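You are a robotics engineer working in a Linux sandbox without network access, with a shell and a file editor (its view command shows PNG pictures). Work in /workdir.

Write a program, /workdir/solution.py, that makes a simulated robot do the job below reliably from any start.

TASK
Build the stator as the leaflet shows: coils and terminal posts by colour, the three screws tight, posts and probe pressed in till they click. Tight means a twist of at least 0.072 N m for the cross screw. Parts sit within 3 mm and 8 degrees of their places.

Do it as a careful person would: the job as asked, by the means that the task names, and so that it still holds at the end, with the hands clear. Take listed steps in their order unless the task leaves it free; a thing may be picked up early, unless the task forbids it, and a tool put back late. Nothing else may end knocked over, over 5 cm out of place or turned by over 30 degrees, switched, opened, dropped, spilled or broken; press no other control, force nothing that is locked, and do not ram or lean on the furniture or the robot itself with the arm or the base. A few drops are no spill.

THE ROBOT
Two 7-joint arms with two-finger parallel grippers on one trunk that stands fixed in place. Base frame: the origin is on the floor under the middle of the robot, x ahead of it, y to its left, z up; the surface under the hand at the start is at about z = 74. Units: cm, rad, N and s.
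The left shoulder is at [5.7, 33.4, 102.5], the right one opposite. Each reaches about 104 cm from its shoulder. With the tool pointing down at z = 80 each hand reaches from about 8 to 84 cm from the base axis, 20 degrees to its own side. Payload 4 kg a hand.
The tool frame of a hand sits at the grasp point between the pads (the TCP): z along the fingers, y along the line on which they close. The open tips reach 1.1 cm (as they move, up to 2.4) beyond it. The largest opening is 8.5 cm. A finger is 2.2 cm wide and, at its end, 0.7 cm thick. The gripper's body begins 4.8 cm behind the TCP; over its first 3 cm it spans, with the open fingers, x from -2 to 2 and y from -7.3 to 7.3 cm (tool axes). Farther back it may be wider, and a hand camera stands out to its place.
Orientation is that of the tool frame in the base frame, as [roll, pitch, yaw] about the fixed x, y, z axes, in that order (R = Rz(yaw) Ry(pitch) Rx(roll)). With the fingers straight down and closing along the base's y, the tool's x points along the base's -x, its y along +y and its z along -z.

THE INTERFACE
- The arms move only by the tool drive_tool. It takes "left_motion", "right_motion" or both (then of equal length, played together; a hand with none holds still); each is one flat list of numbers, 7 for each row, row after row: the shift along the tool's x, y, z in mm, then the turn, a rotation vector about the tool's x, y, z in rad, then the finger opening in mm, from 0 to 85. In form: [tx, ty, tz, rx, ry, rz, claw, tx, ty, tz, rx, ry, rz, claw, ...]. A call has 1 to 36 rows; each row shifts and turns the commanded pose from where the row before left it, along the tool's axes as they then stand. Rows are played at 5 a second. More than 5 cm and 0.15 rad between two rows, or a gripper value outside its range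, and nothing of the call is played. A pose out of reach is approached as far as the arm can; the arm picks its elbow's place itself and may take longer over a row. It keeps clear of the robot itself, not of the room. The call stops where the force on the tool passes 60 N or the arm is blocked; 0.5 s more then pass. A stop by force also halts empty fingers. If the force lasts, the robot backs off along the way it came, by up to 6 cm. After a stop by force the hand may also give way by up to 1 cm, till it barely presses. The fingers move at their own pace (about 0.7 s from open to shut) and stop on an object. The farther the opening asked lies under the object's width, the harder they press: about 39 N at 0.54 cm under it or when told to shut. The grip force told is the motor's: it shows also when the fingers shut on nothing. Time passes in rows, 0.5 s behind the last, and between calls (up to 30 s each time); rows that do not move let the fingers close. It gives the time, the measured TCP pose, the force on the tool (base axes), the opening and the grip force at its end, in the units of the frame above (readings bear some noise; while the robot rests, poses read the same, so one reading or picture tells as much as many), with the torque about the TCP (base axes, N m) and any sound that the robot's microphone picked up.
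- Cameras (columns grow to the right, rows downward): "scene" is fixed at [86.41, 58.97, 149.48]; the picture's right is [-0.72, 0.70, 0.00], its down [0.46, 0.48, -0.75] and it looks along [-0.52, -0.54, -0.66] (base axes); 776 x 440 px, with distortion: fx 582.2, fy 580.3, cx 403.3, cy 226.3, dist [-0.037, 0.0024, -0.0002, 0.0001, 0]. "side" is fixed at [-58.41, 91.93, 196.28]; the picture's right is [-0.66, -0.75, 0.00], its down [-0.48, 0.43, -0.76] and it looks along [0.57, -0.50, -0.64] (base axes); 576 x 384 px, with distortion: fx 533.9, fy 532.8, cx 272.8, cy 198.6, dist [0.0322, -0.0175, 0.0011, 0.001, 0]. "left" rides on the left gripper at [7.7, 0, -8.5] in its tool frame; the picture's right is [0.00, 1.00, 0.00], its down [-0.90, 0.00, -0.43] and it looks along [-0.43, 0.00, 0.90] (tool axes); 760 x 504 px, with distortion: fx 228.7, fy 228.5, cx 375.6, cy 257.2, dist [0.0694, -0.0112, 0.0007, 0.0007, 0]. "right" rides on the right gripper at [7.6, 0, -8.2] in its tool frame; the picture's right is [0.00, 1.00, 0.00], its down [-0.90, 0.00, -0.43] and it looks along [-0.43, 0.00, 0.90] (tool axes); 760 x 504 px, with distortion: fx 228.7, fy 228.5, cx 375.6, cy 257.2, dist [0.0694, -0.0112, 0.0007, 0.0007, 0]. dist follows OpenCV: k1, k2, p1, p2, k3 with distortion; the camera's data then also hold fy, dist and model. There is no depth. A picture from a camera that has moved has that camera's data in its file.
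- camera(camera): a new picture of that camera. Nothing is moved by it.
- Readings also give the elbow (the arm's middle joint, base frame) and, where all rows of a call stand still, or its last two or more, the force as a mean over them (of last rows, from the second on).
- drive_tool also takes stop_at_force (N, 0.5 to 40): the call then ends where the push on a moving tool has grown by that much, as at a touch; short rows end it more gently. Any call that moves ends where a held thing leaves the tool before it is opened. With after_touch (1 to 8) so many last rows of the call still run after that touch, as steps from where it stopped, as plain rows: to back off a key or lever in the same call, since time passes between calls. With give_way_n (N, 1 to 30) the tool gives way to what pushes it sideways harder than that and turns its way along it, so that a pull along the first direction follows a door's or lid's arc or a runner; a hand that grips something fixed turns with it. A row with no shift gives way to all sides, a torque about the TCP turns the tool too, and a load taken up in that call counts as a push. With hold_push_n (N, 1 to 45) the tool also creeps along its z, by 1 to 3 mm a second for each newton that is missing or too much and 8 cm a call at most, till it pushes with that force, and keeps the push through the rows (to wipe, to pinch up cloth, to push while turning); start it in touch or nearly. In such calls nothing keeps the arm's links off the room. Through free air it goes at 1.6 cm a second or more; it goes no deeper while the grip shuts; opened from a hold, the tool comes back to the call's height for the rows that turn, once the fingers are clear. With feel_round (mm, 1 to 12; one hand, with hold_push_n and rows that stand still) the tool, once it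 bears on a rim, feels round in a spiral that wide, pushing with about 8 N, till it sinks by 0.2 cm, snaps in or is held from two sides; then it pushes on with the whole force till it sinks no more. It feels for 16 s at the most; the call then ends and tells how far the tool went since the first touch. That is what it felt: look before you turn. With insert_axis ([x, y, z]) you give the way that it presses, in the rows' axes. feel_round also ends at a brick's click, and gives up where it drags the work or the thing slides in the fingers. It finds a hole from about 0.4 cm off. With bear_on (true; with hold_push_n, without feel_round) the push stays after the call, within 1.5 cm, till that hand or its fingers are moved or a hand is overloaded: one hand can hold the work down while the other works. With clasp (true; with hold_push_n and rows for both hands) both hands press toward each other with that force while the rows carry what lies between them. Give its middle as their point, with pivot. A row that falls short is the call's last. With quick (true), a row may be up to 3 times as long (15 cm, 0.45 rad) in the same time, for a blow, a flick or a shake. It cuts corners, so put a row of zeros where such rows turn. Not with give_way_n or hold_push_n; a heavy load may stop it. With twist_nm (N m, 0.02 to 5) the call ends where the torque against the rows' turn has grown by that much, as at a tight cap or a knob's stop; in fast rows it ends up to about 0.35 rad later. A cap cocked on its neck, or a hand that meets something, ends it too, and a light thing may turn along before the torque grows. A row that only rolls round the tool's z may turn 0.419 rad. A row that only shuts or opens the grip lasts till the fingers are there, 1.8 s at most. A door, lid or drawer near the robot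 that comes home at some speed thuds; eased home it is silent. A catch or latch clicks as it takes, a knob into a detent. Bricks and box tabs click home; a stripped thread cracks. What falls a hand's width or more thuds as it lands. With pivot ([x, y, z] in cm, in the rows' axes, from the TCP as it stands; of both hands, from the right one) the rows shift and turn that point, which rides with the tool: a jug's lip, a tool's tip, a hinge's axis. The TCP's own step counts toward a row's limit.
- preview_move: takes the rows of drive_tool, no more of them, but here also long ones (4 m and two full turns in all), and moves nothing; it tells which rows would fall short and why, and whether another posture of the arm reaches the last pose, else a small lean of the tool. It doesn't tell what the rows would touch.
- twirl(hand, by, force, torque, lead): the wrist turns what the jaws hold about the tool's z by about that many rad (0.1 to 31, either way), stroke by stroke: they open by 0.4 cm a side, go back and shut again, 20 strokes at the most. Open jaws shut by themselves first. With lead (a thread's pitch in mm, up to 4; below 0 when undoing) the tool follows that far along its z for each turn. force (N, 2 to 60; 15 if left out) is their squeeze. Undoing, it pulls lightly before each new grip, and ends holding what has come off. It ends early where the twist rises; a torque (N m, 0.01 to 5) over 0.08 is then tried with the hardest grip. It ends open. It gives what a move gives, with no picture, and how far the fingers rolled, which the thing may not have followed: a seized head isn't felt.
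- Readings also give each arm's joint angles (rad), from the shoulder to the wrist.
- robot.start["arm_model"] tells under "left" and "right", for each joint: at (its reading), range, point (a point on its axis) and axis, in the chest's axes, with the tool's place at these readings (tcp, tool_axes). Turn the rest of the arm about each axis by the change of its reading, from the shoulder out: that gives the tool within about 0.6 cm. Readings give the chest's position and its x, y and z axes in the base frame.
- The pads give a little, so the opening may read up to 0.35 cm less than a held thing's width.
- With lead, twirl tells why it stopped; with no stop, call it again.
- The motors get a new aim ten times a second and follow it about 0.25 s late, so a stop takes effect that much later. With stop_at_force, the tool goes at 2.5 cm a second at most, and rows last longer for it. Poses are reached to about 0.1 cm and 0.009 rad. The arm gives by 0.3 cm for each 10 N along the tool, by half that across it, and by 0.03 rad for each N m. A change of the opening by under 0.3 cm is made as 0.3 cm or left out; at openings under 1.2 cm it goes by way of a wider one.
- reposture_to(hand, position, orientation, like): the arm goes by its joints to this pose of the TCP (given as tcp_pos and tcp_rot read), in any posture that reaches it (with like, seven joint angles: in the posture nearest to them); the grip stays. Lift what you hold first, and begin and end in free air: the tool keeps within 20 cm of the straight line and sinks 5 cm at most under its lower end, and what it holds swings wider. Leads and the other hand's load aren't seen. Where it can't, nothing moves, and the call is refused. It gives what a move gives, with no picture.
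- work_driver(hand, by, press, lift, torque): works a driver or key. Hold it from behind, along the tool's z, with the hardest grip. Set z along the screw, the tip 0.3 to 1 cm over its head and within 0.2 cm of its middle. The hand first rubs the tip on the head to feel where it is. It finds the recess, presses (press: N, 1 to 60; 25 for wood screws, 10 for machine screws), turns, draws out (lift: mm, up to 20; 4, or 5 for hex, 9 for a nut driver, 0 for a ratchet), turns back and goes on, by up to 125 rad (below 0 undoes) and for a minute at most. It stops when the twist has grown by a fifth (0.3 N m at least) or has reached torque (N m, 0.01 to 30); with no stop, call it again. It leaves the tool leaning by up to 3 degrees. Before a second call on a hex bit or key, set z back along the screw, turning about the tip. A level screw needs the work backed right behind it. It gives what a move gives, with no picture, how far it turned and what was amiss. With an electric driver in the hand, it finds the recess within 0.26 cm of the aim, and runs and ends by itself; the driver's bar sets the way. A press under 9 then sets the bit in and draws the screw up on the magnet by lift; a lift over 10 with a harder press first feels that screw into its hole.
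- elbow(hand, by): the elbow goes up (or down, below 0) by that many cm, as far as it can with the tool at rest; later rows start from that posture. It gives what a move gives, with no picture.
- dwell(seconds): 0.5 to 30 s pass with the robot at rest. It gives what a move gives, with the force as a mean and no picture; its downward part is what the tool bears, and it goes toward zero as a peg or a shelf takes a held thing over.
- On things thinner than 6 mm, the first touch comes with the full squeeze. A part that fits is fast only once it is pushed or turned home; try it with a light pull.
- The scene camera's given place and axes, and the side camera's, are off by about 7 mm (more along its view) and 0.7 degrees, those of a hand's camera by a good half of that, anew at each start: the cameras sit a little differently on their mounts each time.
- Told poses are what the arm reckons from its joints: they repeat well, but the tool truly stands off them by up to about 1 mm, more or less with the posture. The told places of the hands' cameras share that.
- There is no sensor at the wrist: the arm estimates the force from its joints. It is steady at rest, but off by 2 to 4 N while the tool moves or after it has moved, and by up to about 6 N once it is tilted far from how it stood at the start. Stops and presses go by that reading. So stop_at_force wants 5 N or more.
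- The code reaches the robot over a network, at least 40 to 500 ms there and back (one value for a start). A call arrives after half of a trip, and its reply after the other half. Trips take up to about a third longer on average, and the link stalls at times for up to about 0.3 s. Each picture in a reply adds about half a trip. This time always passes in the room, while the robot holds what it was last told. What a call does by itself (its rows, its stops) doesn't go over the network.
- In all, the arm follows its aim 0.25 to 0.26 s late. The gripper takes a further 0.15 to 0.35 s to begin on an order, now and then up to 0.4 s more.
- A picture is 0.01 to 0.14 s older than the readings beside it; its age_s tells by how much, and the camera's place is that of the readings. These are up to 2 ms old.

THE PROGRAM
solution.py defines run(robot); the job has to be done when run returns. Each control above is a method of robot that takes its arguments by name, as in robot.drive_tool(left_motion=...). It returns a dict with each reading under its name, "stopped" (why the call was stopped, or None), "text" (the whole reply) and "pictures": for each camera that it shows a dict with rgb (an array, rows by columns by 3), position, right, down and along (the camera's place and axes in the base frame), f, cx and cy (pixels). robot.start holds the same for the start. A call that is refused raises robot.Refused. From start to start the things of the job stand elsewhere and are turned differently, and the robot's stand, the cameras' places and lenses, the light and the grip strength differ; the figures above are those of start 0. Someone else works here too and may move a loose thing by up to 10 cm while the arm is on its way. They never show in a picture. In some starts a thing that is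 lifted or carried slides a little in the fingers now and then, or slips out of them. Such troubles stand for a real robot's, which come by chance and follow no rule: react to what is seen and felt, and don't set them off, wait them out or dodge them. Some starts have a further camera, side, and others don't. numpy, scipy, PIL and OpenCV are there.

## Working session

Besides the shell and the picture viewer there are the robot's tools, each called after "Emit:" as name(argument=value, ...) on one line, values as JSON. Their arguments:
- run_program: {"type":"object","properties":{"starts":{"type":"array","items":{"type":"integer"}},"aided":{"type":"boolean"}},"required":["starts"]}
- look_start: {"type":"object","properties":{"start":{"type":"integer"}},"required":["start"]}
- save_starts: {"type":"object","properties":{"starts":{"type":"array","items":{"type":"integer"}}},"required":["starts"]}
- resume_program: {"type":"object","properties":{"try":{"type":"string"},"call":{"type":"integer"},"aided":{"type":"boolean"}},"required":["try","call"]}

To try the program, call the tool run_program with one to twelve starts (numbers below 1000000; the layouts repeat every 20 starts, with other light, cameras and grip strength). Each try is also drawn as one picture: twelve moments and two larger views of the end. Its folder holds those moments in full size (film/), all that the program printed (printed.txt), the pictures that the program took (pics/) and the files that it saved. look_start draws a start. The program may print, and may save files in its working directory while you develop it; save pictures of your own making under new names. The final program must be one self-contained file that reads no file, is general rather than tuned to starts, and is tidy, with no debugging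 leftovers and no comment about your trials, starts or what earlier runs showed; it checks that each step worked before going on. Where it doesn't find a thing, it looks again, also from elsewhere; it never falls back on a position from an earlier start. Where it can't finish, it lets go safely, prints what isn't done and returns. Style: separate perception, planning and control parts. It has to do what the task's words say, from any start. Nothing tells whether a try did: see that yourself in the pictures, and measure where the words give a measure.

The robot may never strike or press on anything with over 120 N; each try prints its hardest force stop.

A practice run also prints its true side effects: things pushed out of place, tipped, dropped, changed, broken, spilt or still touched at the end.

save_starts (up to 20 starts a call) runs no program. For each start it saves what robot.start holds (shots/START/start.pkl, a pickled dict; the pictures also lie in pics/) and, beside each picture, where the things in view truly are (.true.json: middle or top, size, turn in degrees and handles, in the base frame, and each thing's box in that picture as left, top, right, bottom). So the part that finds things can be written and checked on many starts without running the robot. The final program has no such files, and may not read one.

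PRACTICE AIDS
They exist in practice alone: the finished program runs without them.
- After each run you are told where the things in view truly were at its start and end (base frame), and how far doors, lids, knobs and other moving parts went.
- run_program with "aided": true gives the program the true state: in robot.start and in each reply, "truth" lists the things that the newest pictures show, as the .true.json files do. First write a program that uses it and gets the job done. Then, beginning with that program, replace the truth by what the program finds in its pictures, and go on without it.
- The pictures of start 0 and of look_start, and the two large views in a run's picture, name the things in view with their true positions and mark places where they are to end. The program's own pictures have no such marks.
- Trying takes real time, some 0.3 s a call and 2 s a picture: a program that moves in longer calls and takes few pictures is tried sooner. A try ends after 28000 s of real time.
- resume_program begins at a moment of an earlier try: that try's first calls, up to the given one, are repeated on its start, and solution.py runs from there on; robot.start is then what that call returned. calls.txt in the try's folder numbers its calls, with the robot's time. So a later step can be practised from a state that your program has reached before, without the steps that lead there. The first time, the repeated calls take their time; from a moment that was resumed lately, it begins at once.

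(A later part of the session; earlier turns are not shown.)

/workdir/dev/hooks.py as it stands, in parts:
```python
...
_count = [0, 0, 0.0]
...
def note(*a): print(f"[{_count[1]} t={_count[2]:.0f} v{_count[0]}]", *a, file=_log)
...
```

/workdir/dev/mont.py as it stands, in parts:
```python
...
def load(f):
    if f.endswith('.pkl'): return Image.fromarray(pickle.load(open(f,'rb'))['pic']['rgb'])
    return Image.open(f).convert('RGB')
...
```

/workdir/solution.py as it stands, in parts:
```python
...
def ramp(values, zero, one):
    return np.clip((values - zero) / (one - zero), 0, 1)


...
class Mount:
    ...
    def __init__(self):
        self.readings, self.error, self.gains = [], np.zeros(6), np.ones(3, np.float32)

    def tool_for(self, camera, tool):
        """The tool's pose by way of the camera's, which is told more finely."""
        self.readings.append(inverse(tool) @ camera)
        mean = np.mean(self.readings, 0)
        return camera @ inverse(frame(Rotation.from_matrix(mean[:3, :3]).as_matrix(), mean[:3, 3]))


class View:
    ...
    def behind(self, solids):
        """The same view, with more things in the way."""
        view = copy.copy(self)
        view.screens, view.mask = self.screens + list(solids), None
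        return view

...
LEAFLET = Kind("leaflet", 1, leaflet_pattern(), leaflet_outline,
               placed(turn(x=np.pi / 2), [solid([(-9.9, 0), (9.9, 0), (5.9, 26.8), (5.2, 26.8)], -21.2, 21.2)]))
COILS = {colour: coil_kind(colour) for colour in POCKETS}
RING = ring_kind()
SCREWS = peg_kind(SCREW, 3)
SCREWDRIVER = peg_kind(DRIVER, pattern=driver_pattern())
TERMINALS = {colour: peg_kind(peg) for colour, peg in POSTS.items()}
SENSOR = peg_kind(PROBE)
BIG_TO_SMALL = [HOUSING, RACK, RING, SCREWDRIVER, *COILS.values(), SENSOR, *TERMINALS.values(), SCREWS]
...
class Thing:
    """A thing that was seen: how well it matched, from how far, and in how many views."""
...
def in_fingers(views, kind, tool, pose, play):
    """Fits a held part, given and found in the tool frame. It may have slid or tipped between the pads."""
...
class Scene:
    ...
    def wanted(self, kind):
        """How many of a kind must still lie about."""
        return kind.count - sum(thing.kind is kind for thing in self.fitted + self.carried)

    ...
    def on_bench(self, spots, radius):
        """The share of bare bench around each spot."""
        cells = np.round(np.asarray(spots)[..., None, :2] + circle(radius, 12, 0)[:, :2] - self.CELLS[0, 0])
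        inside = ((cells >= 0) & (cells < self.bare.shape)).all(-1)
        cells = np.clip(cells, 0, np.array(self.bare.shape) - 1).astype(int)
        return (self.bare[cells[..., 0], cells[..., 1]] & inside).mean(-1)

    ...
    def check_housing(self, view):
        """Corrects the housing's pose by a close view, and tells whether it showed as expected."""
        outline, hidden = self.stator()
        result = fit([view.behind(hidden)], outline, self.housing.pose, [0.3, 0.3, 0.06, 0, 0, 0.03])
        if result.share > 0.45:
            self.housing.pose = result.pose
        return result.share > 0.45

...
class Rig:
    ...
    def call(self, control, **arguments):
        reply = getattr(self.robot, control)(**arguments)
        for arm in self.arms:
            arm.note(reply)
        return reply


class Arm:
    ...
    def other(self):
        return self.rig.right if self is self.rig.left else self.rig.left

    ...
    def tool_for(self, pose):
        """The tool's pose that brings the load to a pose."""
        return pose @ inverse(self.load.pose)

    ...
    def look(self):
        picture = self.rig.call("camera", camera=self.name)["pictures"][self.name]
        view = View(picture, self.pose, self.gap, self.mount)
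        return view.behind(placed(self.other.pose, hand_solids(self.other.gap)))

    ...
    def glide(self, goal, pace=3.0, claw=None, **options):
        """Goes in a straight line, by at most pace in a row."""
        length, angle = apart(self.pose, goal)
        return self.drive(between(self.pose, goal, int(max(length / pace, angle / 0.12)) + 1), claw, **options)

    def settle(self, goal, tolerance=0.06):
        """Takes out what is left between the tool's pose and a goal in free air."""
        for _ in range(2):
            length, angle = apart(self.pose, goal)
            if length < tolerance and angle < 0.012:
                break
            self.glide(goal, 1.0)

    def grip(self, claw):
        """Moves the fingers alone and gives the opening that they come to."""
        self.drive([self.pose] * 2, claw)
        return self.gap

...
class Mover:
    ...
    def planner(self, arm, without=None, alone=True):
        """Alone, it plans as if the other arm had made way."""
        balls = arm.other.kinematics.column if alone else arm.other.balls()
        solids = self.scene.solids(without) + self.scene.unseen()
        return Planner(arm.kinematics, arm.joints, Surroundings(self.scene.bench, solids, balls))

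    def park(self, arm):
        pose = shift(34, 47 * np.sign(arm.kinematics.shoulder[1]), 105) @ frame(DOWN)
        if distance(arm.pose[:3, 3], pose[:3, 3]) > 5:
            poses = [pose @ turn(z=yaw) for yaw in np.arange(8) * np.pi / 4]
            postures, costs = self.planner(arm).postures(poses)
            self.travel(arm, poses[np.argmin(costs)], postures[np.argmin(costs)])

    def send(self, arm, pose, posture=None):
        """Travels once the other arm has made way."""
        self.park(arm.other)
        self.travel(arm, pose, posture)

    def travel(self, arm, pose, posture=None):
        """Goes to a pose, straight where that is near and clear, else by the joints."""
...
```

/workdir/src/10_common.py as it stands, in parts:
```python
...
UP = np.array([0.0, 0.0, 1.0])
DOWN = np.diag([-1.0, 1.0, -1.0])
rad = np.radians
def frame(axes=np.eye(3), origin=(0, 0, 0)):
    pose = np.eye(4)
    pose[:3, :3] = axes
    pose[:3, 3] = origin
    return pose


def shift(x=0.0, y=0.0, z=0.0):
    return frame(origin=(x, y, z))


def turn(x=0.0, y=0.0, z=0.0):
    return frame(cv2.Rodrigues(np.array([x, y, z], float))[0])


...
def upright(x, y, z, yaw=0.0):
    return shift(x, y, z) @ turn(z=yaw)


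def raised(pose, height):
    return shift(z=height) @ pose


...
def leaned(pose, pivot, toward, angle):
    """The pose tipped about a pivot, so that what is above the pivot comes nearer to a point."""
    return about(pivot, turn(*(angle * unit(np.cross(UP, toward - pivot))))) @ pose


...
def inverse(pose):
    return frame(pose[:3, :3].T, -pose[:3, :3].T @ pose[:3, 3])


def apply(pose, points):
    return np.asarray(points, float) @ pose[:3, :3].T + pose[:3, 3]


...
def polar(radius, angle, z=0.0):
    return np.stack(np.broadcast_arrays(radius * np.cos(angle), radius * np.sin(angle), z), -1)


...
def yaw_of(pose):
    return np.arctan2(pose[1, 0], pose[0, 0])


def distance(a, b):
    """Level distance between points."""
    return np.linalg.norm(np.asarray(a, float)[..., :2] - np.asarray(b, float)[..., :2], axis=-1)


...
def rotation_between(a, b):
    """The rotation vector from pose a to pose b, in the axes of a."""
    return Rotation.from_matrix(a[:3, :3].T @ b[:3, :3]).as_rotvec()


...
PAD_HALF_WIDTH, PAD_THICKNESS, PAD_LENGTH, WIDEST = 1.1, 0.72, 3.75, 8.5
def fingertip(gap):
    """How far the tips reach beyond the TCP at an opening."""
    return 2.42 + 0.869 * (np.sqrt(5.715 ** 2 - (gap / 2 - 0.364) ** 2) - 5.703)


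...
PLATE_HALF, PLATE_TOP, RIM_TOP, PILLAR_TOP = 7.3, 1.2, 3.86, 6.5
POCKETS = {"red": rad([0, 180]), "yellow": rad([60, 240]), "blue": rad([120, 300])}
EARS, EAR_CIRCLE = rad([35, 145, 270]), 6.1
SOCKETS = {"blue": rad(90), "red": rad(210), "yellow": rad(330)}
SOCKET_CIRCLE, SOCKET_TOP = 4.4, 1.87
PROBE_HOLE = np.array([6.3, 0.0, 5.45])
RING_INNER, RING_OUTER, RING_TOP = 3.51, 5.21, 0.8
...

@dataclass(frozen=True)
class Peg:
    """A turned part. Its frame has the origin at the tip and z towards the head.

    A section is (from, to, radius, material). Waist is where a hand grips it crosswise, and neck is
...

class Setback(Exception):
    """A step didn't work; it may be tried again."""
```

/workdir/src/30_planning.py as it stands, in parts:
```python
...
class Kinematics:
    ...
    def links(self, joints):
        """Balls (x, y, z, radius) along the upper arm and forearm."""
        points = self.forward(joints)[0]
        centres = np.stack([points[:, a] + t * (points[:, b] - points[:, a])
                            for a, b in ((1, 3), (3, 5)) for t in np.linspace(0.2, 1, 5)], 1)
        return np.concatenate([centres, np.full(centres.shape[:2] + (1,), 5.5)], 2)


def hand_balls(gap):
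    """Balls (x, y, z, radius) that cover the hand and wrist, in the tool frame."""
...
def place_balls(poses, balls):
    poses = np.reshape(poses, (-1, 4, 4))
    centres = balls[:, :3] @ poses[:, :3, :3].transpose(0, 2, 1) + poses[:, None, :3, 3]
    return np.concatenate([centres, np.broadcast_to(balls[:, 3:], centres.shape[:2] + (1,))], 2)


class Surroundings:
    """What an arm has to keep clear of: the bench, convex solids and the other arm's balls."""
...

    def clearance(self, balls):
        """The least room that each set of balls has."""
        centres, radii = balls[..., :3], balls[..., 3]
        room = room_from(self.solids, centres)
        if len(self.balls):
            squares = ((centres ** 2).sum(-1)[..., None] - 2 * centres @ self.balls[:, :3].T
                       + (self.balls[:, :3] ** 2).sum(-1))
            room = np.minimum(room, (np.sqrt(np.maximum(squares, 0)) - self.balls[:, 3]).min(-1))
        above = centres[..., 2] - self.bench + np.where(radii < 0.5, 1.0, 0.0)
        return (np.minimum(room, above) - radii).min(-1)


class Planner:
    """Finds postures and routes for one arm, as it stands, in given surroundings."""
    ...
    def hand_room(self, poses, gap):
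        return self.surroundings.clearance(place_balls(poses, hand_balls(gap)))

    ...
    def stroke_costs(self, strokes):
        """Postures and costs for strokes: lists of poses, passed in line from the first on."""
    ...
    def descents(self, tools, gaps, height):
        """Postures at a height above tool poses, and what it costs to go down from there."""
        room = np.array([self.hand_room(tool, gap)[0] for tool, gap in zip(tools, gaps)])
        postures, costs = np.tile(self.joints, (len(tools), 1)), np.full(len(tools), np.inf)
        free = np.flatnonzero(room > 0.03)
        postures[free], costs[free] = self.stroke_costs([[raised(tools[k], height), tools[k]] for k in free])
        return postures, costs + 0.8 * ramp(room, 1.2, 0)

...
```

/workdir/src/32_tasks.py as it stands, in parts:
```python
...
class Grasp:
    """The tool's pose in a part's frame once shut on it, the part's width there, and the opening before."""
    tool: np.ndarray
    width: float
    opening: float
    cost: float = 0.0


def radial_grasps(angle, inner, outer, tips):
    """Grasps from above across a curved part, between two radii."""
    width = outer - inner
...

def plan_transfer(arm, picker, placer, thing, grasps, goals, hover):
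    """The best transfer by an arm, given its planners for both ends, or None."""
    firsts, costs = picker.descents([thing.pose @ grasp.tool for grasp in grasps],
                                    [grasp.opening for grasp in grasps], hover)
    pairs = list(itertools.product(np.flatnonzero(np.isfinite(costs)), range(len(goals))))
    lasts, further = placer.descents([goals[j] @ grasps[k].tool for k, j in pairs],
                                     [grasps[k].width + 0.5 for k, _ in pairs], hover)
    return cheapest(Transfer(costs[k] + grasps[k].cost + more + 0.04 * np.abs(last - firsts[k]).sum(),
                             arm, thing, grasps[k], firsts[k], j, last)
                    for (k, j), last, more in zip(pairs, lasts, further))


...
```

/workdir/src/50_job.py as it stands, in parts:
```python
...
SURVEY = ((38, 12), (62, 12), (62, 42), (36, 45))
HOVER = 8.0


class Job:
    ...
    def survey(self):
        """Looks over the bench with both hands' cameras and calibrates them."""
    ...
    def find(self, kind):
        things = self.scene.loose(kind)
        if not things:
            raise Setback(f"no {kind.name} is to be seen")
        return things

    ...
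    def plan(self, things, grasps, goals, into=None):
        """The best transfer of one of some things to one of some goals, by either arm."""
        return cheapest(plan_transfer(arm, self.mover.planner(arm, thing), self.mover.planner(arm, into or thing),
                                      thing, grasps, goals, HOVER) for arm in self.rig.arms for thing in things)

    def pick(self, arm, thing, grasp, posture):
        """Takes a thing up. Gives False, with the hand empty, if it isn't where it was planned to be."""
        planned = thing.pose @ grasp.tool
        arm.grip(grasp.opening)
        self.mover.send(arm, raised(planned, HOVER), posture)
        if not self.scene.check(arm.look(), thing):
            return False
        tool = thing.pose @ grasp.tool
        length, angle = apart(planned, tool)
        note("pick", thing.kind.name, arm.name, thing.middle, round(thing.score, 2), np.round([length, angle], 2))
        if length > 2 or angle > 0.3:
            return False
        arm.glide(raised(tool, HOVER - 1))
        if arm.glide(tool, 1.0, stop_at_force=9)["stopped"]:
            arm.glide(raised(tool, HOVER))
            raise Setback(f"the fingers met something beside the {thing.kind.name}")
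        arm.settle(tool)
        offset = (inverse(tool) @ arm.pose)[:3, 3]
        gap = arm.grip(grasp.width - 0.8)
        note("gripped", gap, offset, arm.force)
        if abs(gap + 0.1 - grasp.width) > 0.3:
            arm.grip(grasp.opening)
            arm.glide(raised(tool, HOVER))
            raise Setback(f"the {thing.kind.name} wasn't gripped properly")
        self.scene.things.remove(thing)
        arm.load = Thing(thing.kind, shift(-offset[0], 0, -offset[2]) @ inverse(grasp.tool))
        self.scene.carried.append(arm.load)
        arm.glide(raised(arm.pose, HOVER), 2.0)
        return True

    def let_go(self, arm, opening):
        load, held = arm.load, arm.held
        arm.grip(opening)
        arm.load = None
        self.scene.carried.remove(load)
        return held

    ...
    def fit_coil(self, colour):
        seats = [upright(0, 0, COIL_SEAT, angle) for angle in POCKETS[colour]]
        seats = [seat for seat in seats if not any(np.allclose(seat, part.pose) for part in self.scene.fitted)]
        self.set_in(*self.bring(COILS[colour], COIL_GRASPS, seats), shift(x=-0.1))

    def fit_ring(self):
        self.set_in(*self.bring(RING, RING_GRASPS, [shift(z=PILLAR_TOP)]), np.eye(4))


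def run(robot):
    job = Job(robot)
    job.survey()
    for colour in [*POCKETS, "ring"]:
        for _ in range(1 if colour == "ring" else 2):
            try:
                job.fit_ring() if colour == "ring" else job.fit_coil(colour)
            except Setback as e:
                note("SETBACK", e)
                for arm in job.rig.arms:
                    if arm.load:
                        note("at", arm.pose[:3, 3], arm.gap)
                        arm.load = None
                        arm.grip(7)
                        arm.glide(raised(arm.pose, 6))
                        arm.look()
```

```bash
cd /workdir/runs; for s in 3 16 4 19; do echo "== $s"; grep -v -e "let go" -e "changed by as much" -e calibrated -e gripped 023_start$s/log.txt | awk '/in hand/{a=$0} /lowered/{b=$0; if ($0 ~ /lowered \[[^]]* [1-9]\./ || $0 ~ /lowered \[[^]]*0\.[4-9][0-9]* *\]/) {print a; print b; f=1} ; next} /seated/{if(f)print; f=0; next} !/in hand/{print}' | cut -c1-220; done; echo; tail -7 023_start14/log.txt | cut -c1-220
```

```text
== 3
[40 t=143 v15] pick red coil left [37.55  5.93 77.1 ] 0.95 [0.28 0.02]
[47 t=156 v16] in hand 0.8574982287402768 [ 0.09  0.01 -0.02] [-0.71  0.13  0.28] housing True [-0.01 -0.01  0.04]
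[51 t=162 v16] lowered [-0.07  0.    0.67] [-0.3 -0.6 -2.2]
[54 t=165 v17] seated 0.9114021510868282 [-0.06  0.11  0.15] [ 0.44  0.04 -0.88]
[57 t=175 v18] pick red coil left [52.97 37.56 77.09] 0.93 [0.27 0.01]
[73 t=206 v21] pick yellow coil left [51.27 12.17 77.1 ] 0.67 [0.46 0.03]
[82 t=221 v22] in hand 0.773787801646622 [-0.28  0.05 -0.05] [ 0.49 -0.11 -0.01] housing True [ 0.02  0.07 -0.01]
[86 t=227 v22] lowered [ 0.05 -0.03  2.1 ] [ 1.5  0.1 -2.9]
[89 t=230 v23] seated 0.6623879513897738 [-0.02 -0.03  0.16] [ 0.59 -0.08  0.77]
[92 t=234 v24] pick yellow coil left [62.02 -0.88 77.1 ] 0.82 [0.38 0.05]
[96 t=242 v24]    drive_tool: stopped in row 5 (left hand): the held thing left the tool | 
[109 t=272 v27] pick blue coil left [39.26 14.13 77.1 ] 0.95 [0.52 0.  ]
[126 t=301 v30] pick blue coil left [39.3  29.02 77.09] 0.93 [0.13 0.  ]
[132 t=312 v30]    drive_tool: stopped in row 5 (left hand): the held thing left the tool | 
[145 t=331 v33] pick ring left [ 39.53 -28.93  74.12] 0.74 [0.3  0.01]
== 16
[40 t=142 v15] pick red coil left [69.16 32.5  77.17] 0.85 [0.24 0.01]
[58 t=179 v18] pick red coil right [48.88  2.71 77.16] 0.77 [0.16 0.01]
[66 t=199 v19] in hand 0.7726567896003397 [0.13 0.01 0.03] [ 0.47  0.07 -0.13] housing True [ 0.18  0.12 -0.07]
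[70 t=207 v19] lowered [ 0.06 -0.01  0.68] [ 1.5 -0.1  3.3]
[73 t=210 v20] seated 0.8792667053558014 [-0.03  0.08  0.1 ] [0.28 0.07 0.04]
[76 t=219 v21] pick yellow coil right [59.17 12.83 77.16] 0.65 [1.17 0.34]
[79 t=223 v22] pick yellow coil right [58.96 13.06 77.16] 0.67 [0.31 0.04]
[88 t=245 v23] in hand 0.5719569460428677 [-0.58  0.01  0.06] [-0.08 -0.2   0.18] housing True [-0.04  0.01  0.01]
[92 t=252 v23] lowered [0.03 0.   2.53] [-0.8  1.   0.5]
[95 t=256 v24] seated 0.27876574573936047 [-0.14  0.15  0.21] [ 0.29 -0.29  4.74]
[99 t=266 v25] pick yellow coil left [50.23 25.32 77.17] 0.56 [0.85 0.28]
[112 t=302 v26] pick yellow coil right [45.82  8.1  77.17] 0.8 [1.12 0.15]
[127 t=339 v29] pick blue coil right [43.28 27.47 77.16] 0.9 [0.36 0.01]
[136 t=358 v30] in hand 0.8488494821423479 [ 0.01 -0.02  0.01] [-0.61  0.15 -0.16] housing True [-0.04 -0.   -0.  ]
[138 t=363 v30] lowered [ 0.09 -0.06  2.36] [0.7 0.1 2.6]
[141 t=366 v31] seated 0.43365473721053577 [-0.27  0.21  0.31] [0.14 0.06 2.4 ]
[145 t=375 v32] pick blue coil left [58.74 35.98 77.17] 0.69 [0.21 0.02]
[159 t=399 v33] pick blue coil left [48.23  5.   77.17] 0.86 [0.29 0.05]
[171 t=420 v34] pick blue coil left [48.33 14.93 77.17] 0.6 [0.38 0.08]
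[183 t=441 v35] SETBACK no blue coil is to be seen
[186 t=447 v36] pick ring left [ 47.25 -21.08  74.15] 0.83 [0.24 0.  ]
[193 t=464 v37] in hand 0.7705956598335719 [-0.03 -0.01  0.15] [-0.44  0.03 -2.95] housing True [-0.04 -0.13  0.01]
[197 t=471 v37] lowered [-0.05 -0.02  1.62] [-0.6  0.6  1.3]
[200 t=474 v38] seated 0.3288738748940215 [-0.03  0.01  0.26] [ 0.8   3.33 -1.19]
== 4
[40 t=140 v15] pick red coil left [49.49 34.53 77.02] 0.91 [0.26 0.  ]
[47 t=153 v16] in hand 0.7222807331198067 [-0.02  0.03 -0.03] [0.94 0.32 0.42] housing True [-0.05 -0.    0.02]
[51 t=159 v16] lowered [-0.06  0.05  0.78] [ 3.5  0.4 -1.9]
[54 t=161 v17] seated 0.8120206429408147 [-0.08  0.08  0.15] [-0.32 -0.27  2.54]
[57 t=167 v18] pick red coil left [38.61 28.17 77.03] 0.89 [0.21 0.02]
[76 t=194 v21] pick yellow coil left [52.58 20.15 77.02] 0.56 [0.43 2.38]
[79 t=199 v22] pick yellow coil left [50.77 12.27 77.02] 0.96 [0.28 0.  ]
[96 t=226 v25] pick yellow coil left [52.56 20.17 77.02] 0.94 [0.11 2.38]
[99 t=234 v26] pick yellow coil left [52.74 19.98 77.03] 0.91 [0.26 0.06]
[107 t=246 v27] in hand 0.7174720000938551 [-0.31  0.04 -0.05] [ 0.34 -0.2  -0.09] housing True [ 0.08 -0.02  0.03]
[111 t=252 v27] lowered [0.02 0.09 2.12] [ 1.6  0.2 -1.7]
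[114 t=254 v28] seated 0.8308477569412399 [-0.07  0.04  0.11] [ 0.07 -0.13 -0.41]
[119 t=265 v29] pick blue coil right [27.83 23.03 77.03] 0.91 [0.21 0.  ]
[127 t=277 v30] in hand 0.6783797792559677 [ 0.05  0.04 -0.01] [ 0.99 -0.15  0.36] housing True [-0.12  0.09  0.04]
[131 t=283 v30] lowered [-0.02  0.09  2.04] [ 0.9  0.1 -2.7]
[134 t=285 v31] seated 0.8216411522456577 [-0.04 -0.05  0.15] [ 0.24  0.44 -2.42]
[138 t=294 v32] pick blue coil left [34.42 35.59 77.03] 0.93 [0.2 0. ]
[157 t=325 v35] pick ring left [ 31.16 -20.01  74.03] 0.94 [0.13 0.  ]
[162 t=333 v35]    drive_tool: stopped in row 5 (left hand): the held thing left the tool | 
== 19
[40 t=128 v15] pick red coil left [43.9  12.27 77.22] 0.82 [0.61 0.01]
[47 t=139 v16] in hand 0.6900006779552211 [ 0.11 -0.05 -0.02] [-0.52 -0.19 -0.29] housing True [ 0.11 -0.01  0.09]
[51 t=146 v16] lowered [-0.04 -0.07  0.57] [ 0.4 -0.5 -0.6]
[54 t=148 v17] seated 0.8028074607744322 [-0.06  0.06  0.05] [ 0.25 -0.02  0.42]
[57 t=157 v18] pick red coil left [55.84 37.9  77.21] 0.82 [0.29 0.03]
[74 t=187 v21] pick yellow coil left [66.36 22.7  77.21] 0.6 [0.64 0.24]
[82 t=205 v22] in hand 0.6632412665694424 [-0.73 -0.01 -0.12] [9.71 0.15 0.06] housing True [-0.08  0.01 -0.03]
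[86 t=211 v22] lowered [ 0.05 -0.06  2.28] [0.7 0.2 0.4]
[89 t=214 v23] seated 0.25842553809448915 [ 0.04 -0.16 -0.17] [ 0.12  0.1  -1.64]
[92 t=221 v24] SETBACK no yellow coil is to be seen
[95 t=226 v25] pick blue coil left [53.96 28.7  77.21] 0.92 [0.23 0.03]
[103 t=238 v26] in hand 0.7266822198122226 [ 0.08 -0.09 -0.02] [ 0.05  0.63 -0.49] housing True [ 0.17 -0.02  0.05]
[105 t=243 v26] lowered [ 0.01 -0.01  1.9 ] [ 0.4 -1.1 -1.5]
[108 t=246 v27] seated 0.8070215413858602 [-0.05  0.03  0.04] [-0.07  0.31 -0.74]
[111 t=253 v28] pick blue coil left [45.43 27.65 77.21] 0.95 [0.28 0.  ]
[119 t=269 v29] in hand 0.6976101886591262 [ 0.07 -0.06 -0.  ] [-0.14 -0.17  0.59] housing True [-0.03 -0.08 -0.04]
[123 t=274 v29] lowered [-0.02 -0.46  4.87] [ 0.4 -1.2 -1.5]
[126 t=276 v30] seated 0.2779144002841069 [-0.13  0.06  0.  ] [-0.21 -0.26  2.84]
[129 t=284 v31] pick ring left [ 43.17 -16.97  74.24] 0.76 [0.29 0.01]
[137 t=302 v32] in hand 0.9092987064192071 [-0.   -0.08  0.06] [-0.57  0.16  0.27] housing True [-0.07  0.1  -0.02]
[142 t=308 v32] lowered [-0.01  0.12  1.14] [ 2.6 -1.1  2.3]
[145 t=311 v33] seated 0.2350307659799837 [-0.27 -0.11  0.28] [-0.04  0.72 -2.09]

[143 t=294 v33] pick ring left [ 30.53 -27.36  74.06] 0.93 [0.54 0.01]
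[147 t=300 v33] gripped 1.88 [ 0.02 -0.02 -0.03] [ 0.4 -0.3  0.8]
[150 t=311 v34] in hand 0.8894139016504253 [-0.09  0.06  0.  ] [ 0.31 -0.19  1.43] housing True [-0.   -0.1   0.02]
[153 t=315 v34]    drive_tool: stopped in row 6 (left hand): the force on the tool changed by as much as was asked | 
[153 t=315 v34] lowered [-0.01 -0.09  0.96] [1.4 0.9 1.8]
[154 t=316 v34] let go 2.4 [3.1 0.7 0.3]
[156 t=318 v35] seated 0.8752753343813983 [-0.11  0.05  0.92] [ 0.06 -0.39  0.33]
```

```bash
cd /workdir; cat >> src/32_tasks.py <<'E'


def low_grasps(thing, along_peg, width, shoulder, across=True):
    """Grasps of a lying peg with the fingertips down at the bench; the hand may lean for more reach."""
    ground = thing.pose @ inverse(thing.kind.rest)
    centre = apply(ground, apply(thing.kind.rest, along_peg * UP) * [1, 0, 0])
    opening = width + 1.1
    corners = np.array([(x, y * (opening / 2 + PAD_THICKNESS), fingertip(width))
                        for x in (-PAD_HALF_WIDTH, PAD_HALF_WIDTH) for y in (-1, 1)])
    grasps = []
    for yaw, lean in itertools.product((0, np.pi), rad([0, 7, 14, 21])):
        tool = upright(*centre, yaw_of(ground) + yaw + (0 if across else np.pi / 2)) @ frame(DOWN)
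        tool = leaned(tool @ shift(z=-fingertip(width)), centre + 0.4 * UP, shoulder, lean)
        tool = raised(tool, centre[2] + 0.08 - apply(tool, corners)[:, 2].min())
        grasps.append(Grasp(inverse(thing.pose) @ tool, width, opening, 6 * lean, True))
    return grasps


def waist_grasps(thing, shoulder):
    """Grasps of a lying peg that leave its head free for the other hand."""
    peg = thing.kind.peg
    width = peg.width(peg.waist - PAD_HALF_WIDTH, peg.waist + PAD_HALF_WIDTH)
    return low_grasps(thing, peg.waist, width, shoulder)


def head_grasp(peg, lean):
    """The grasp from beyond a peg's head. A leaning hand holds it nearer the pads' lower corner."""
    width = peg.width(peg.neck, peg.length)
    tool = shift(z=peg.neck) @ turn(y=lean) @ frame(DOWN) @ shift(np.clip(2 * lean, -0.5, 0.5), 0, -fingertip(width))
    return Grasp(tool, width, width + 1.3, 5 * abs(lean))


def plan_upright(planner, pose, grasp, gap, height, count=12):
    """The best turn of an upright peg about its axis for a grasp, as (cost, pose, posture above it)."""
    poses = [pose @ turn(z=yaw) for yaw in np.arange(count) * 2 * np.pi / count]
    postures, costs = planner.descents([pose @ grasp.tool for pose in poses], [gap] * count, height)
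    return costs.min(), poses[np.argmin(costs)], postures[np.argmin(costs)]


@dataclass
class Meeting:
    """Where a peg stands upright between a level hand at its waist and a hand at its head."""
    level_tool: np.ndarray
    level_posture: np.ndarray
    head_tool: np.ndarray
    head_posture: np.ndarray


def plan_meeting(level, above, kind, waist, head, spots):
    """Plans a handover over one of some (x, y, z, cost), given both arms' planners and grasps."""
    facing = turn(z=-np.arctan2(waist.tool[1, 2], waist.tool[0, 2]))
    height = (facing @ waist.tool)[2, 3]
    poses = np.array([upright(x, y, z - height, heading) for x, y, z, _ in spots
                      for heading in np.arange(16) * np.pi / 8])
    tools, extra = poses @ facing @ waist.tool, np.repeat(np.array(spots)[:, 3], 16)
    roomy = np.flatnonzero((level.hand_room(tools, waist.opening) > 2.5)
                           & (level.surroundings.clearance(place_balls(poses, kind.balls)) > 2.5))
    postures, costs = level.stroke_costs([[tools[k], tools[k] @ shift(z=-BACK_OFF)] for k in roomy])
    costs += extra[roomy] + 0.6 * ramp(postures[:, 5], 0.9, 0.3)
    for index in np.argsort(costs)[:np.isfinite(costs).sum()][:12]:
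        tool, posture = tools[roomy[index]], postures[index]
        balls = np.r_[level.kinematics.links(posture)[0], place_balls(tool, hand_balls(waist.width))[0]]
        beside = Planner(above.kinematics, above.joints, above.surroundings.with_balls(balls))
        heads = [poses[roomy[index]] @ turn(z=side * np.pi / 2) @ head.tool for side in (-1, 1)]
        others, more = beside.descents(heads, [head.opening] * 2, BACK_OFF)
        if np.isfinite(more.min()):
            return Meeting(tool, posture, heads[np.argmin(more)], others[np.argmin(more)])
    return None
E
python - <<'E'
p='/workdir/src/32_tasks.py';s=open(p).read()
s=s.replace('''    """The tool's pose in a part's frame once shut on it, the part's width there, and the opening before."""''','''    """The tool's pose in a part's frame once shut on it, the part's width there, and the opening before.

    A low grasp has its fingertips so near the bench that they first feel for it.
    """''')
s=s.replace("    cost: float = 0.0\n\n\ndef radial","    cost: float = 0.0\n    low: bool = False\n\n\ndef radial")
s=s.replace("\n\n@dataclass\nclass Grasp:","\n\nHOVER, BACK_OFF = 8.0, 5.0\n\n\n@dataclass\nclass Grasp:")
s=s.replace('''def plan_transfer(arm, picker, placer, thing, grasps, goals, hover):''','''def plan_transfer(arm, picker, placer, thing, grasps, goals):''').replace("for grasp in grasps], hover)","for grasp in grasps], HOVER)").replace("for k, _ in pairs], hover)","for k, _ in pairs], HOVER)")
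open(p,'w').write(s)
p='/workdir/src/30_planning.py';s=open(p).read()
s=s.replace('''    def clearance(self, balls):''','''    def with_balls(self, balls):
        return Surroundings(self.bench, self.solids, np.r_[self.balls, balls])

    def clearance(self, balls):''')
open(p,'w').write(s)
p='/workdir/src/10_common.py';s=open(p).read()
s=s.replace('''class Setback(Exception):
    """A step didn't work; it may be tried again."""''','''class Setback(Exception):
    """A step didn't work; it may be tried again."""


class Dropped(Setback):
    """A thing has left the fingers."""''')
open(p,'w').write(s)

p='/workdir/src/50_job.py';s=open(p).read()
s=s.replace("HOVER = 8.0\n","")
s=s.replace("thing, grasps, goals, HOVER) for arm","thing, grasps, goals) for arm")
old=s[s.index("        arm.glide(raised(tool, HOVER - 1))\n        if arm.glide(tool, 1.0"):s.index("        gap = arm.grip(grasp.width - 0.8)")]
new='''        arm.glide(raised(tool, HOVER - 1))
        stopped = arm.glide(raised(tool, 0.8 * grasp.low), 1.0, stop_at_force=9)["stopped"]
        if grasp.low and not stopped:
            arm.settle(raised(tool, 0.8))
            arm.glide(raised(tool, -0.7), 0.15, stop_at_force=6)
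            note("touch", (arm.pose - tool)[:3, 3], arm.force)
            stopped = arm.pose[2, 3] > tool[2, 3] + 0.3
            if not stopped:
                tool = raised(tool, arm.pose[2, 3] + 0.1 - tool[2, 3])
        if stopped:
            arm.glide(raised(tool, HOVER))
            raise Setback(f"the fingers met something beside the {thing.kind.name}")
        arm.settle(tool)
        offset = (inverse(tool) @ arm.pose)[:3, 3]
'''
s=s.replace(old,new)
old=s[s.index("def run(robot):"):]
new='''    # ---- Pegs ----

    def meeting_spots(self):
        spots = np.array([(x, y, self.scene.bench + z) for x in (32, 41, 50) for y in (-22, -11, 0, 11, 22)
                          for z in (11, 16, 21)])
        risk = ramp(distance(spots, self.scene.housing.middle), 20, 10) + ramp(self.scene.on_bench(spots, 9), 0.8, 0.3)
        return np.c_[spots, 1.5 * risk + 0.04 * (spots[:, 2] - self.scene.bench)]

    def hand_over(self, giver, taker, grasp, tool):
        """The taker, which waits short of the tool pose, takes the giver's load by a grasp."""
        if taker.glide(tool, 0.6, stop_at_force=7)["stopped"]:
            raise Setback("the hands met")
        taker.settle(tool)
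        held = giver.held
        gap = taker.grip(grasp.width - 0.8)
        note("taker gap", gap, taker.force, giver.force)
        if abs(gap + 0.1 - grasp.width) > 0.3:
            raise Setback("the handover failed")
        pose = inverse(taker.pose) @ held.pose
        pose[1, 3] = 0
        giver.grip(giver.gap + 1.2)
        taker.load, giver.load = giver.load, None
        taker.load.pose = pose
        giver.glide(giver.pose @ shift(z=-BACK_OFF), 1.5)

    def take_by_head(self, kind, seat):
        """Gets a peg into the hand that can bring it to a seat, held by its head."""
        peg, housing = kind.peg, self.scene.housing
        for _ in range(6):
            thing = self.find(kind)[0]
            options = []
            for arm, lean in itertools.product(self.rig.arms, (0,) if kind is SCREWDRIVER else rad([0, 10, -10, 20, -20])):
                head = head_grasp(peg, lean)
                cost = plan_upright(self.mover.planner(arm), housing.pose @ seat, head, head.width + 0.6, HOVER)[0] + head.cost
                if not np.isfinite(cost):
                    continue
                if thing.stands:
                    more, pose, posture = plan_upright(self.mover.planner(arm, thing), thing.pose, head, head.opening, HOVER)
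                    grasp = Grasp(inverse(thing.pose) @ pose @ head.tool, head.width, head.opening)
                    options.append((cost + more, arm, head, grasp, posture))
                else:
                    grasps = waist_grasps(thing, arm.other.kinematics.shoulder)
                    postures, costs = self.mover.planner(arm.other, thing).descents([thing.pose @ g.tool for g in grasps], [g.opening for g in grasps], HOVER)
                    costs += [g.cost for g in grasps]
                    options.append((cost + costs.min(), arm, head, grasps[np.argmin(costs)], postures[np.argmin(costs)]))
            cost, taker, head, grasp, posture = min(options, key=lambda option: option[0])
            if not np.isfinite(cost):
                raise Setback("needs a relay")
            if thing.stands:
                if self.pick(taker, thing, grasp, posture):
                    return taker
                continue
            giver = taker.other
            if not self.pick(giver, thing, grasp, posture):
                continue
            waist = Grasp(inverse(giver.load.pose), grasp.width, grasp.opening)
            meeting = plan_meeting(self.mover.planner(giver), self.mover.planner(taker), kind, waist, head, self.meeting_spots())
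            note("meeting", meeting.level_tool[:3, 3], meeting.level_tool[:3, 2], meeting.level_tool[2, 0], meeting.level_posture)
            self.mover.send(giver, meeting.level_tool, meeting.level_posture)
            taker.grip(head.opening)
            tool = shift(*(giver.held.middle - apply(meeting.level_tool @ giver.load.pose, kind.middle))) @ meeting.head_tool
            self.mover.travel(taker, raised(tool, BACK_OFF), meeting.head_posture)
            giver.look(); taker.look()
            self.hand_over(giver, taker, head, tool)
            giver.look(); taker.look()
            return taker
        raise Setback(f"the {kind.name} couldn't be picked up")

    def insert(self, kind, seat, depth):
        """Puts a peg's tip into its hole."""
        arm = self.take_by_head(kind, seat)
        grasp = Grasp(inverse(arm.load.pose), arm.gap, arm.gap)
        self.mover.park(arm.other)
        _, pose, posture = plan_upright(self.mover.planner(arm), self.scene.housing.pose @ seat, grasp, arm.gap + 0.6, 4)
        seat = inverse(self.scene.housing.pose) @ pose
        self.mover.send(arm, raised(arm.tool_for(pose), depth + 2.5), posture)
        view = arm.look()
        held = in_fingers([view], kind, view.tool, arm.load.pose, [0.1, 0.03, 0.07, 0.01, 0.03, 0.01])
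        old = self.scene.housing.pose
        ok = self.scene.check_housing(view.behind(arm.held.solids))
        note("in hand", held.share, (held.pose - arm.load.pose)[:3, 3], rotation_between(arm.load.pose, held.pose) * 57.3, "housing", ok, (self.scene.housing.pose - old)[:3, 3])
        tool = arm.tool_for(self.scene.housing.pose @ seat)
        arm.glide(raised(tool, depth + 0.5), 1.0)
        arm.settle(raised(tool, depth + 0.5))
        arm.look()
        arm.glide(raised(tool, -0.3), 0.15, stop_at_force=6)
        note("inserted", (arm.pose - tool)[:3, 3], arm.force)
        if arm.pose[2, 3] - tool[2, 3] > depth - 0.25:
            self.rig.call("drive_tool", **{arm.name + "_motion": [0, 0, 0, 0, 0, 0, 10 * arm.claw] * 3}, hold_push_n=8, feel_round=4)
            note("felt", (arm.pose - tool)[:3, 3], arm.force)
        return arm, tool

    def fit_screw(self):
        angle = EARS[SCREWS.count - self.scene.wanted(SCREWS)]
        seat = shift(*polar(EAR_CIRCLE, angle, PILLAR_TOP - 0.3))
        arm, tool = self.insert(SCREWS, seat, RING_TOP + 0.3)
        self.let_go(arm, arm.gap + 0.6)
        arm.glide(raised(tool, 5), 1.5)
        self.scene.fitted.append(Thing(SCREWS, seat))
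        arm.look()

    def press_in(self, kind, seat, depth):
        arm, tool = self.insert(kind, seat, depth)
        for force in (15, 25, 35):
            reply = arm.glide(raised(tool, -2.0), 0.15, stop_at_force=force)
            note("pressed", (arm.pose - tool)[:3, 3], arm.force)
            if "click" in reply["text"]:
                break
        self.let_go(arm, arm.gap + 0.6)
        arm.glide(raised(tool, 5), 1.5)
        self.scene.fitted.append(Thing(kind, seat))
        arm.look()


def run(robot):
    job = Job(robot)
    restore(job) or job.survey()
    for colour in POCKETS:
        while job.scene.wanted(COILS[colour]):
            job.fit_coil(colour); checkpoint(job)
    while job.scene.wanted(RING):
        job.fit_ring(); checkpoint(job)
    while job.scene.wanted(SCREWS):
        job.fit_screw(); checkpoint(job)
    for colour, angle in SOCKETS.items():
        if job.scene.wanted(TERMINALS[colour]):
            job.press_in(TERMINALS[colour], shift(*polar(SOCKET_CIRCLE, angle, PILLAR_TOP + SOCKET_TOP - 0.9)), 0.9); checkpoint(job)
    job.press_in(SENSOR, shift(*(PROBE_HOLE - 2.4 * UP)), 2.4); checkpoint(job)
'''
s=s.replace("\n\n"+old,"\n"+new)
open(p,'w').write(s)
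E
cat >> dev/hooks.py <<'E'
_KINDS = {k.name: k for k in [LEAFLET, *BIG_TO_SMALL]}
_STATE = None
def _plain(t): return t and {**t.__dict__, "kind": t.kind.name}
def _thing(d): return d and Thing(**{**d, "kind": _KINDS[d["kind"]]})
def checkpoint(job, tag=""):
    sc = job.scene
    state = dict(things=[_plain(t) for t in sc.things], fitted=[_plain(t) for t in sc.fitted], bare=np.packbits(sc.bare), bench=sc.bench, count=_count[:],
                 arms=[dict(error=a.mount.error, gains=a.mount.gains, readings=a.mount.readings[-8:], load=_plain(a.load), claw=a.claw) for a in job.rig.arms],
                 extra={k: v for k, v in job.__dict__.items() if k not in ("rig", "scene", "mover") and "Kind" not in repr(v)})
    _pickle.dump(state, open(f"cp_{_count[1]}.pkl", "wb"))
    note("CHECKPOINT", tag)
def restore(job):
    if not _STATE: return False
    import base64, zlib
    state = _pickle.loads(zlib.decompress(base64.b64decode(_STATE))); sc = job.scene
    sc.things, sc.fitted = [[_thing(d) for d in state[k]] for k in ("things", "fitted")]
    sc.bare = np.unpackbits(state["bare"])[:sc.bare.size].reshape(sc.bare.shape).astype(bool); sc.bench = state["bench"]
    _count[1:] = state["count"][1:]
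    job.__dict__.update(state["extra"])
    for a, d in zip(job.rig.arms, state["arms"]):
        a.mount.error, a.mount.gains, a.mount.readings, a.load, a.claw = d["error"], d["gains"], d["readings"], _thing(d["load"]), d["claw"]
        if a.load: sc.carried.append(a.load)
    return True
E
cat > dev/build.py <<'E'
"""build.py dev [extra.py ...] [cp=runs/X/cp_N.pkl] | final: writes solution.py"""
import sys,glob,base64,zlib
mode=sys.argv[1]
files=sorted(glob.glob('/workdir/src/*.py'))
if mode=='dev': files+=['/workdir/dev/hooks.py']+[a for a in sys.argv[2:] if a.endswith('.py')]
text=''.join(open(f).read() for f in files)
for a in sys.argv[2:]:
    if a.startswith('cp='): text+='_STATE = %r\n'%base64.b64encode(zlib.compress(open(a[3:],'rb').read()))
compile(text,'solution.py','exec')
open('/workdir/solution.py','w').write(text)
print(len(text.splitlines()),'lines')
E
python dev/build.py dev
```

```text
2039 lines
```

Emit:
run_program(starts=[0,1,7])

```text
start 0: the program crashed; ended at 362 s after 173 calls; force stops 1, the hardest at 60 N; side effects: none; picture: runs/024_start0/film.png
truly, at the start (base frame, cm): stator housing middle [41.1, 1.2, 77.3], turned -26.0 degrees; red stator coil middle [33.6, 17.3, 77.1], turned 15.0 degrees; yellow stator coil middle [57.7, 25.6, 77.1], turned -81.0 degrees; blue stator coil middle [33.5, 44.4, 77.1], turned 132.0 degrees; red stator coil middle [48.4, 30.8, 77.1], turned 9.0 degrees; yellow stator coil middle [42.5, 20.5, 77.1], turned -7.0 degrees; blue stator coil middle [33.8, 27.3, 77.1], turned 22.0 degrees; connection ring middle [32.1, -24.6, 74.9], turned -97.0 degrees; cross screw middle [39.9, -12.3, 74.3], turned 153.0 degrees; cross screw middle [61.2, -3.8, 74.3], turned -24.0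 degrees; cross screw middle [59.2, -7.5, 74.4], turned 104.0 degrees; red terminal post middle [53.0, -31.6, 76.1], turned -90.0 degrees; yellow terminal post middle [53.0, -35.2, 76.1], turned -90.0 degrees; blue terminal post middle [56.1, -16.5, 74.7], turned 87.0 degrees; temperature probe middle [57.9, -25.8, 74.7], turned 16.0 degrees; leaflet middle [77.1, -10.8, 87.3], turned -82.0 degrees
truly, at the end (base frame, cm): stator housing middle [41.1, 1.2, 77.3], turned -26.0 degrees; red stator coil middle [38.2, 2.7, 78.4], turned 153.0 degrees; yellow stator coil middle [38.4, -0.6, 78.4], turned -145.0 degrees; blue stator coil middle [41.2, -2.0, 78.4], turned -87.0 degrees; red stator coil middle [44.0, -0.2, 78.4], turned -26.0 degrees; yellow stator coil middle [43.8, 3.0, 78.4], turned 34.0 degrees; blue stator coil middle [40.8, 4.4, 78.4], turned 93.0 degrees; connection ring middle [40.6, 0.5, 81.5], turned -26.0 degrees; cross screw middle [40.4, -12.7, 74.3], turned 133.0 degrees; cross screw middle [61.2, -3.8, 74.3], turned -24.0 degrees; cross screw middle [59.2, -7.5, 74.4], turned 104.0 degrees; red terminal post middle [53.0, -31.6, 76.1], turned -90.0 degrees; yellow terminal post middle [53.0, -35.2, 76.1], turned -90.0 degrees; blue terminal post middle [56.1, -16.5, 74.7], turned 87.0 degrees; temperature probe middle [57.9, -25.8, 74.7], turned 16.0 degrees; cross screwdriver middle [35.6, -41.2, 75.5], turned -16.0 degrees
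Traceback (most recent call last):
  File "solution.py", line 1979, in run
    job.fit_screw(); checkpoint(job)
    ~~~~~~~~~~~~~^^
  File "solution.py", line 1951, in fit_screw
    arm, tool = self.insert(SCREWS, seat, RING_TOP + 0.3)
                ~~~~~~~~~~~^^^^^^^^^^^^^^^^^^^^^^^^^^^^^^
  File "solution.py", line 1926, in insert
    arm = self.take_by_head(kind, seat)
  File "solution.py", line 1909, in take_by_head
    if not self.pick(giver, thing, grasp, posture):
           ~~~~~~~~~^^^^^^^^^^^^^^^^^^^^^^^^^^^^^^
  File "solution.py", line 1770, in pick
    raise Setback(f"the {thing.kind.name} wasn't gripped properly")
<run_path>.Setback: the screw wasn't gripped properly

start 1: the program crashed; ended at 368 s after 179 calls; force stops 0; side effects: st driver is still touched; picture: runs/024_start1/film.png
truly, at the start (base frame, cm): stator housing middle [57.5, 10.5, 77.3], turned 82.0 degrees; red stator coil middle [37.7, 19.1, 77.1], turned 167.0 degrees; yellow stator coil middle [67.7, 33.3, 77.1], turned -82.0 degrees; blue stator coil middle [39.4, 36.8, 77.1], turned 17.0 degrees; red stator coil middle [65.8, 40.9, 77.1], turned 110.0 degrees; yellow stator coil middle [56.0, 25.1, 77.1], turned -18.0 degrees; blue stator coil middle [51.1, 31.7, 77.1], turned 61.0 degrees; connection ring middle [41.8, -8.2, 74.9], turned 16.0 degrees; cross screw middle [57.1, -10.6, 74.4], turned -111.0 degrees; cross screw middle [57.5, -17.2, 74.3], turned -54.0 degrees; cross screw middle [69.6, -24.9, 74.3], turned 50.0 degrees; red terminal post middle [63.0, -30.2, 76.1], turned -139.0 degrees; yellow terminal post middle [75.5, -25.0, 74.7], turned 152.0 degrees; blue terminal post middle [68.0, -31.6, 74.7], turned 118.0 degrees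; temperature probe middle [55.2, -36.3, 74.7], turned 60.0 degrees; cross screwdriver middle [47.8, -27.3, 75.5], turned -1.0 degrees
truly, at the end (base frame, cm): stator housing middle [57.5, 10.5, 77.3], turned 82.0 degrees; red stator coil middle [57.1, 7.3, 78.4], turned -98.0 degrees; yellow stator coil middle [60.1, 8.5, 78.4], turned -38.0 degrees; blue stator coil middle [54.6, 9.2, 80.5], turned -159.0 degrees; red stator coil middle [58.0, 13.7, 78.4], turned 80.0 degrees; yellow stator coil middle [55.3, 13.2, 79.7], turned 146.0 degrees; blue stator coil middle [60.4, 11.7, 78.4], turned 22.0 degrees; connection ring middle [58.5, 10.4, 82.7], turned 83.0 degrees; cross screw middle [57.1, -10.6, 74.4], turned -111.0 degrees; cross screw middle [57.5, -17.2, 74.3], turned -54.0 degrees; cross screw middle [69.6, -24.9, 74.3], turned 50.0 degrees; red terminal post middle [63.0, -30.2, 76.1], turned -139.0 degrees; yellow terminal post middle [75.5, -25.0, 74.7], turned 152.0 degrees; blue terminal post middle [68.0, -31.6, 74.7], turned 118.0 degrees; temperature probe middle [55.2, -36.3, 74.7], turned 60.0 degrees; cross screwdriver middle [52.9, -17.9, 81.0], turned 112.0 degrees
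Traceback (most recent call last):
  File "solution.py", line 1979, in run
    job.fit_screw(); checkpoint(job)
    ~~~~~~~~~~~~~^^
  File "solution.py", line 1951, in fit_screw
    arm, tool = self.insert(SCREWS, seat, RING_TOP + 0.3)
                ~~~~~~~~~~~^^^^^^^^^^^^^^^^^^^^^^^^^^^^^^
  File "solution.py", line 1926, in insert
    arm = self.take_by_head(kind, seat)
  File "solution.py", line 1919, in take_by_head
    self.hand_over(giver, taker, head, tool)
    ~~~~~~~~~~~~~~^^^^^^^^^^^^^^^^^^^^^^^^^^
  File "solution.py", line 1873, in hand_over
    raise Setback("the handover failed")
<run_path>.Setback: the handover failed

start 7: the program crashed; ended at 339 s after 171 calls; force stops 0; side effects: none; picture: runs/024_start7/film.png
truly, at the start (base frame, cm): stator housing middle [52.0, 8.3, 77.3], turned -110.0 degrees; red stator coil middle [45.4, 24.1, 77.1], turned -95.0 degrees; yellow stator coil middle [54.5, 32.0, 77.1], turned -86.0 degrees; blue stator coil middle [34.2, 39.7, 77.1], turned -45.0 degrees; red stator coil middle [56.0, 38.6, 77.1], turned 12.0 degrees; yellow stator coil middle [58.2, 21.8, 77.1], turned 103.0 degrees; blue stator coil middle [38.6, 31.6, 77.1], turned 120.0 degrees; connection ring middle [42.6, -15.2, 74.9], turned 166.0 degrees; cross screw middle [60.3, -6.2, 74.3], turned -101.0 degrees; cross screw middle [53.0, -9.0, 74.3], turned 144.0 degrees; cross screw middle [61.9, -20.9, 74.3], turned 12.0 degrees; red terminal post middle [54.2, -26.3, 74.7], turned 165.0 degrees; yellow terminal post middle [73.3, -28.6, 74.7], turned -1.0 degrees; blue terminal post middle [67.6, -23.3, 74.7], turned 110.0 degrees; temperature probe middle [70.2, -34.0, 74.7], turned 89.0 degrees; cross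 screwdriver middle [47.6, -35.4, 75.5], turned -14.0 degrees
truly, at the end (base frame, cm): stator housing middle [52.0, 8.3, 77.3], turned -110.0 degrees; red stator coil middle [50.9, 5.3, 78.4], turned -113.0 degrees; yellow stator coil middle [54.2, 5.9, 78.4], turned -51.0 degrees; blue stator coil middle [55.2, 8.9, 78.4], turned 10.0 degrees; red stator coil middle [53.1, 11.3, 78.4], turned 70.0 degrees; yellow stator coil middle [50.0, 10.8, 78.4], turned 131.0 degrees; blue stator coil middle [48.9, 7.9, 78.4], turned -170.0 degrees; connection ring middle [51.2, 8.6, 81.5], turned -110.0 degrees; cross screw middle [60.3, -6.2, 74.3], turned -101.0 degrees; cross screw middle [53.0, -9.0, 74.3], turned 144.0 degrees; cross screw middle [62.4, -20.7, 74.3], turned 30.0 degrees; red terminal post middle [54.2, -26.3, 74.7], turned 165.0 degrees; yellow terminal post middle [73.3, -28.6, 74.7], turned -1.0 degrees; blue terminal post middle [67.6, -23.3, 74.7], turned 110.0 degrees; temperature probe middle [70.2, -34.0, 74.7], turned 89.0 degrees; cross screwdriver middle [47.6, -35.4, 75.5], turned -14.0 degrees
Traceback (most recent call last):
  File "solution.py", line 1979, in run
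    job.fit_screw(); checkpoint(job)
    ~~~~~~~~~~~~~^^
  File "solution.py", line 1951, in fit_screw
    arm, tool = self.insert(SCREWS, seat, RING_TOP + 0.3)
                ~~~~~~~~~~~^^^^^^^^^^^^^^^^^^^^^^^^^^^^^^
  File "solution.py", line 1926, in insert
    arm = self.take_by_head(kind, seat)
  File "solution.py", line 1909, in take_by_head
    if not self.pick(giver, thing, grasp, posture):
           ~~~~~~~~~^^^^^^^^^^^^^^^^^^^^^^^^^^^^^^
  File "solution.py", line 1770, in pick
    raise Setback(f"the {thing.kind.name} wasn't gripped properly")
<run_path>.Setback: the screw wasn't gripped properly
```

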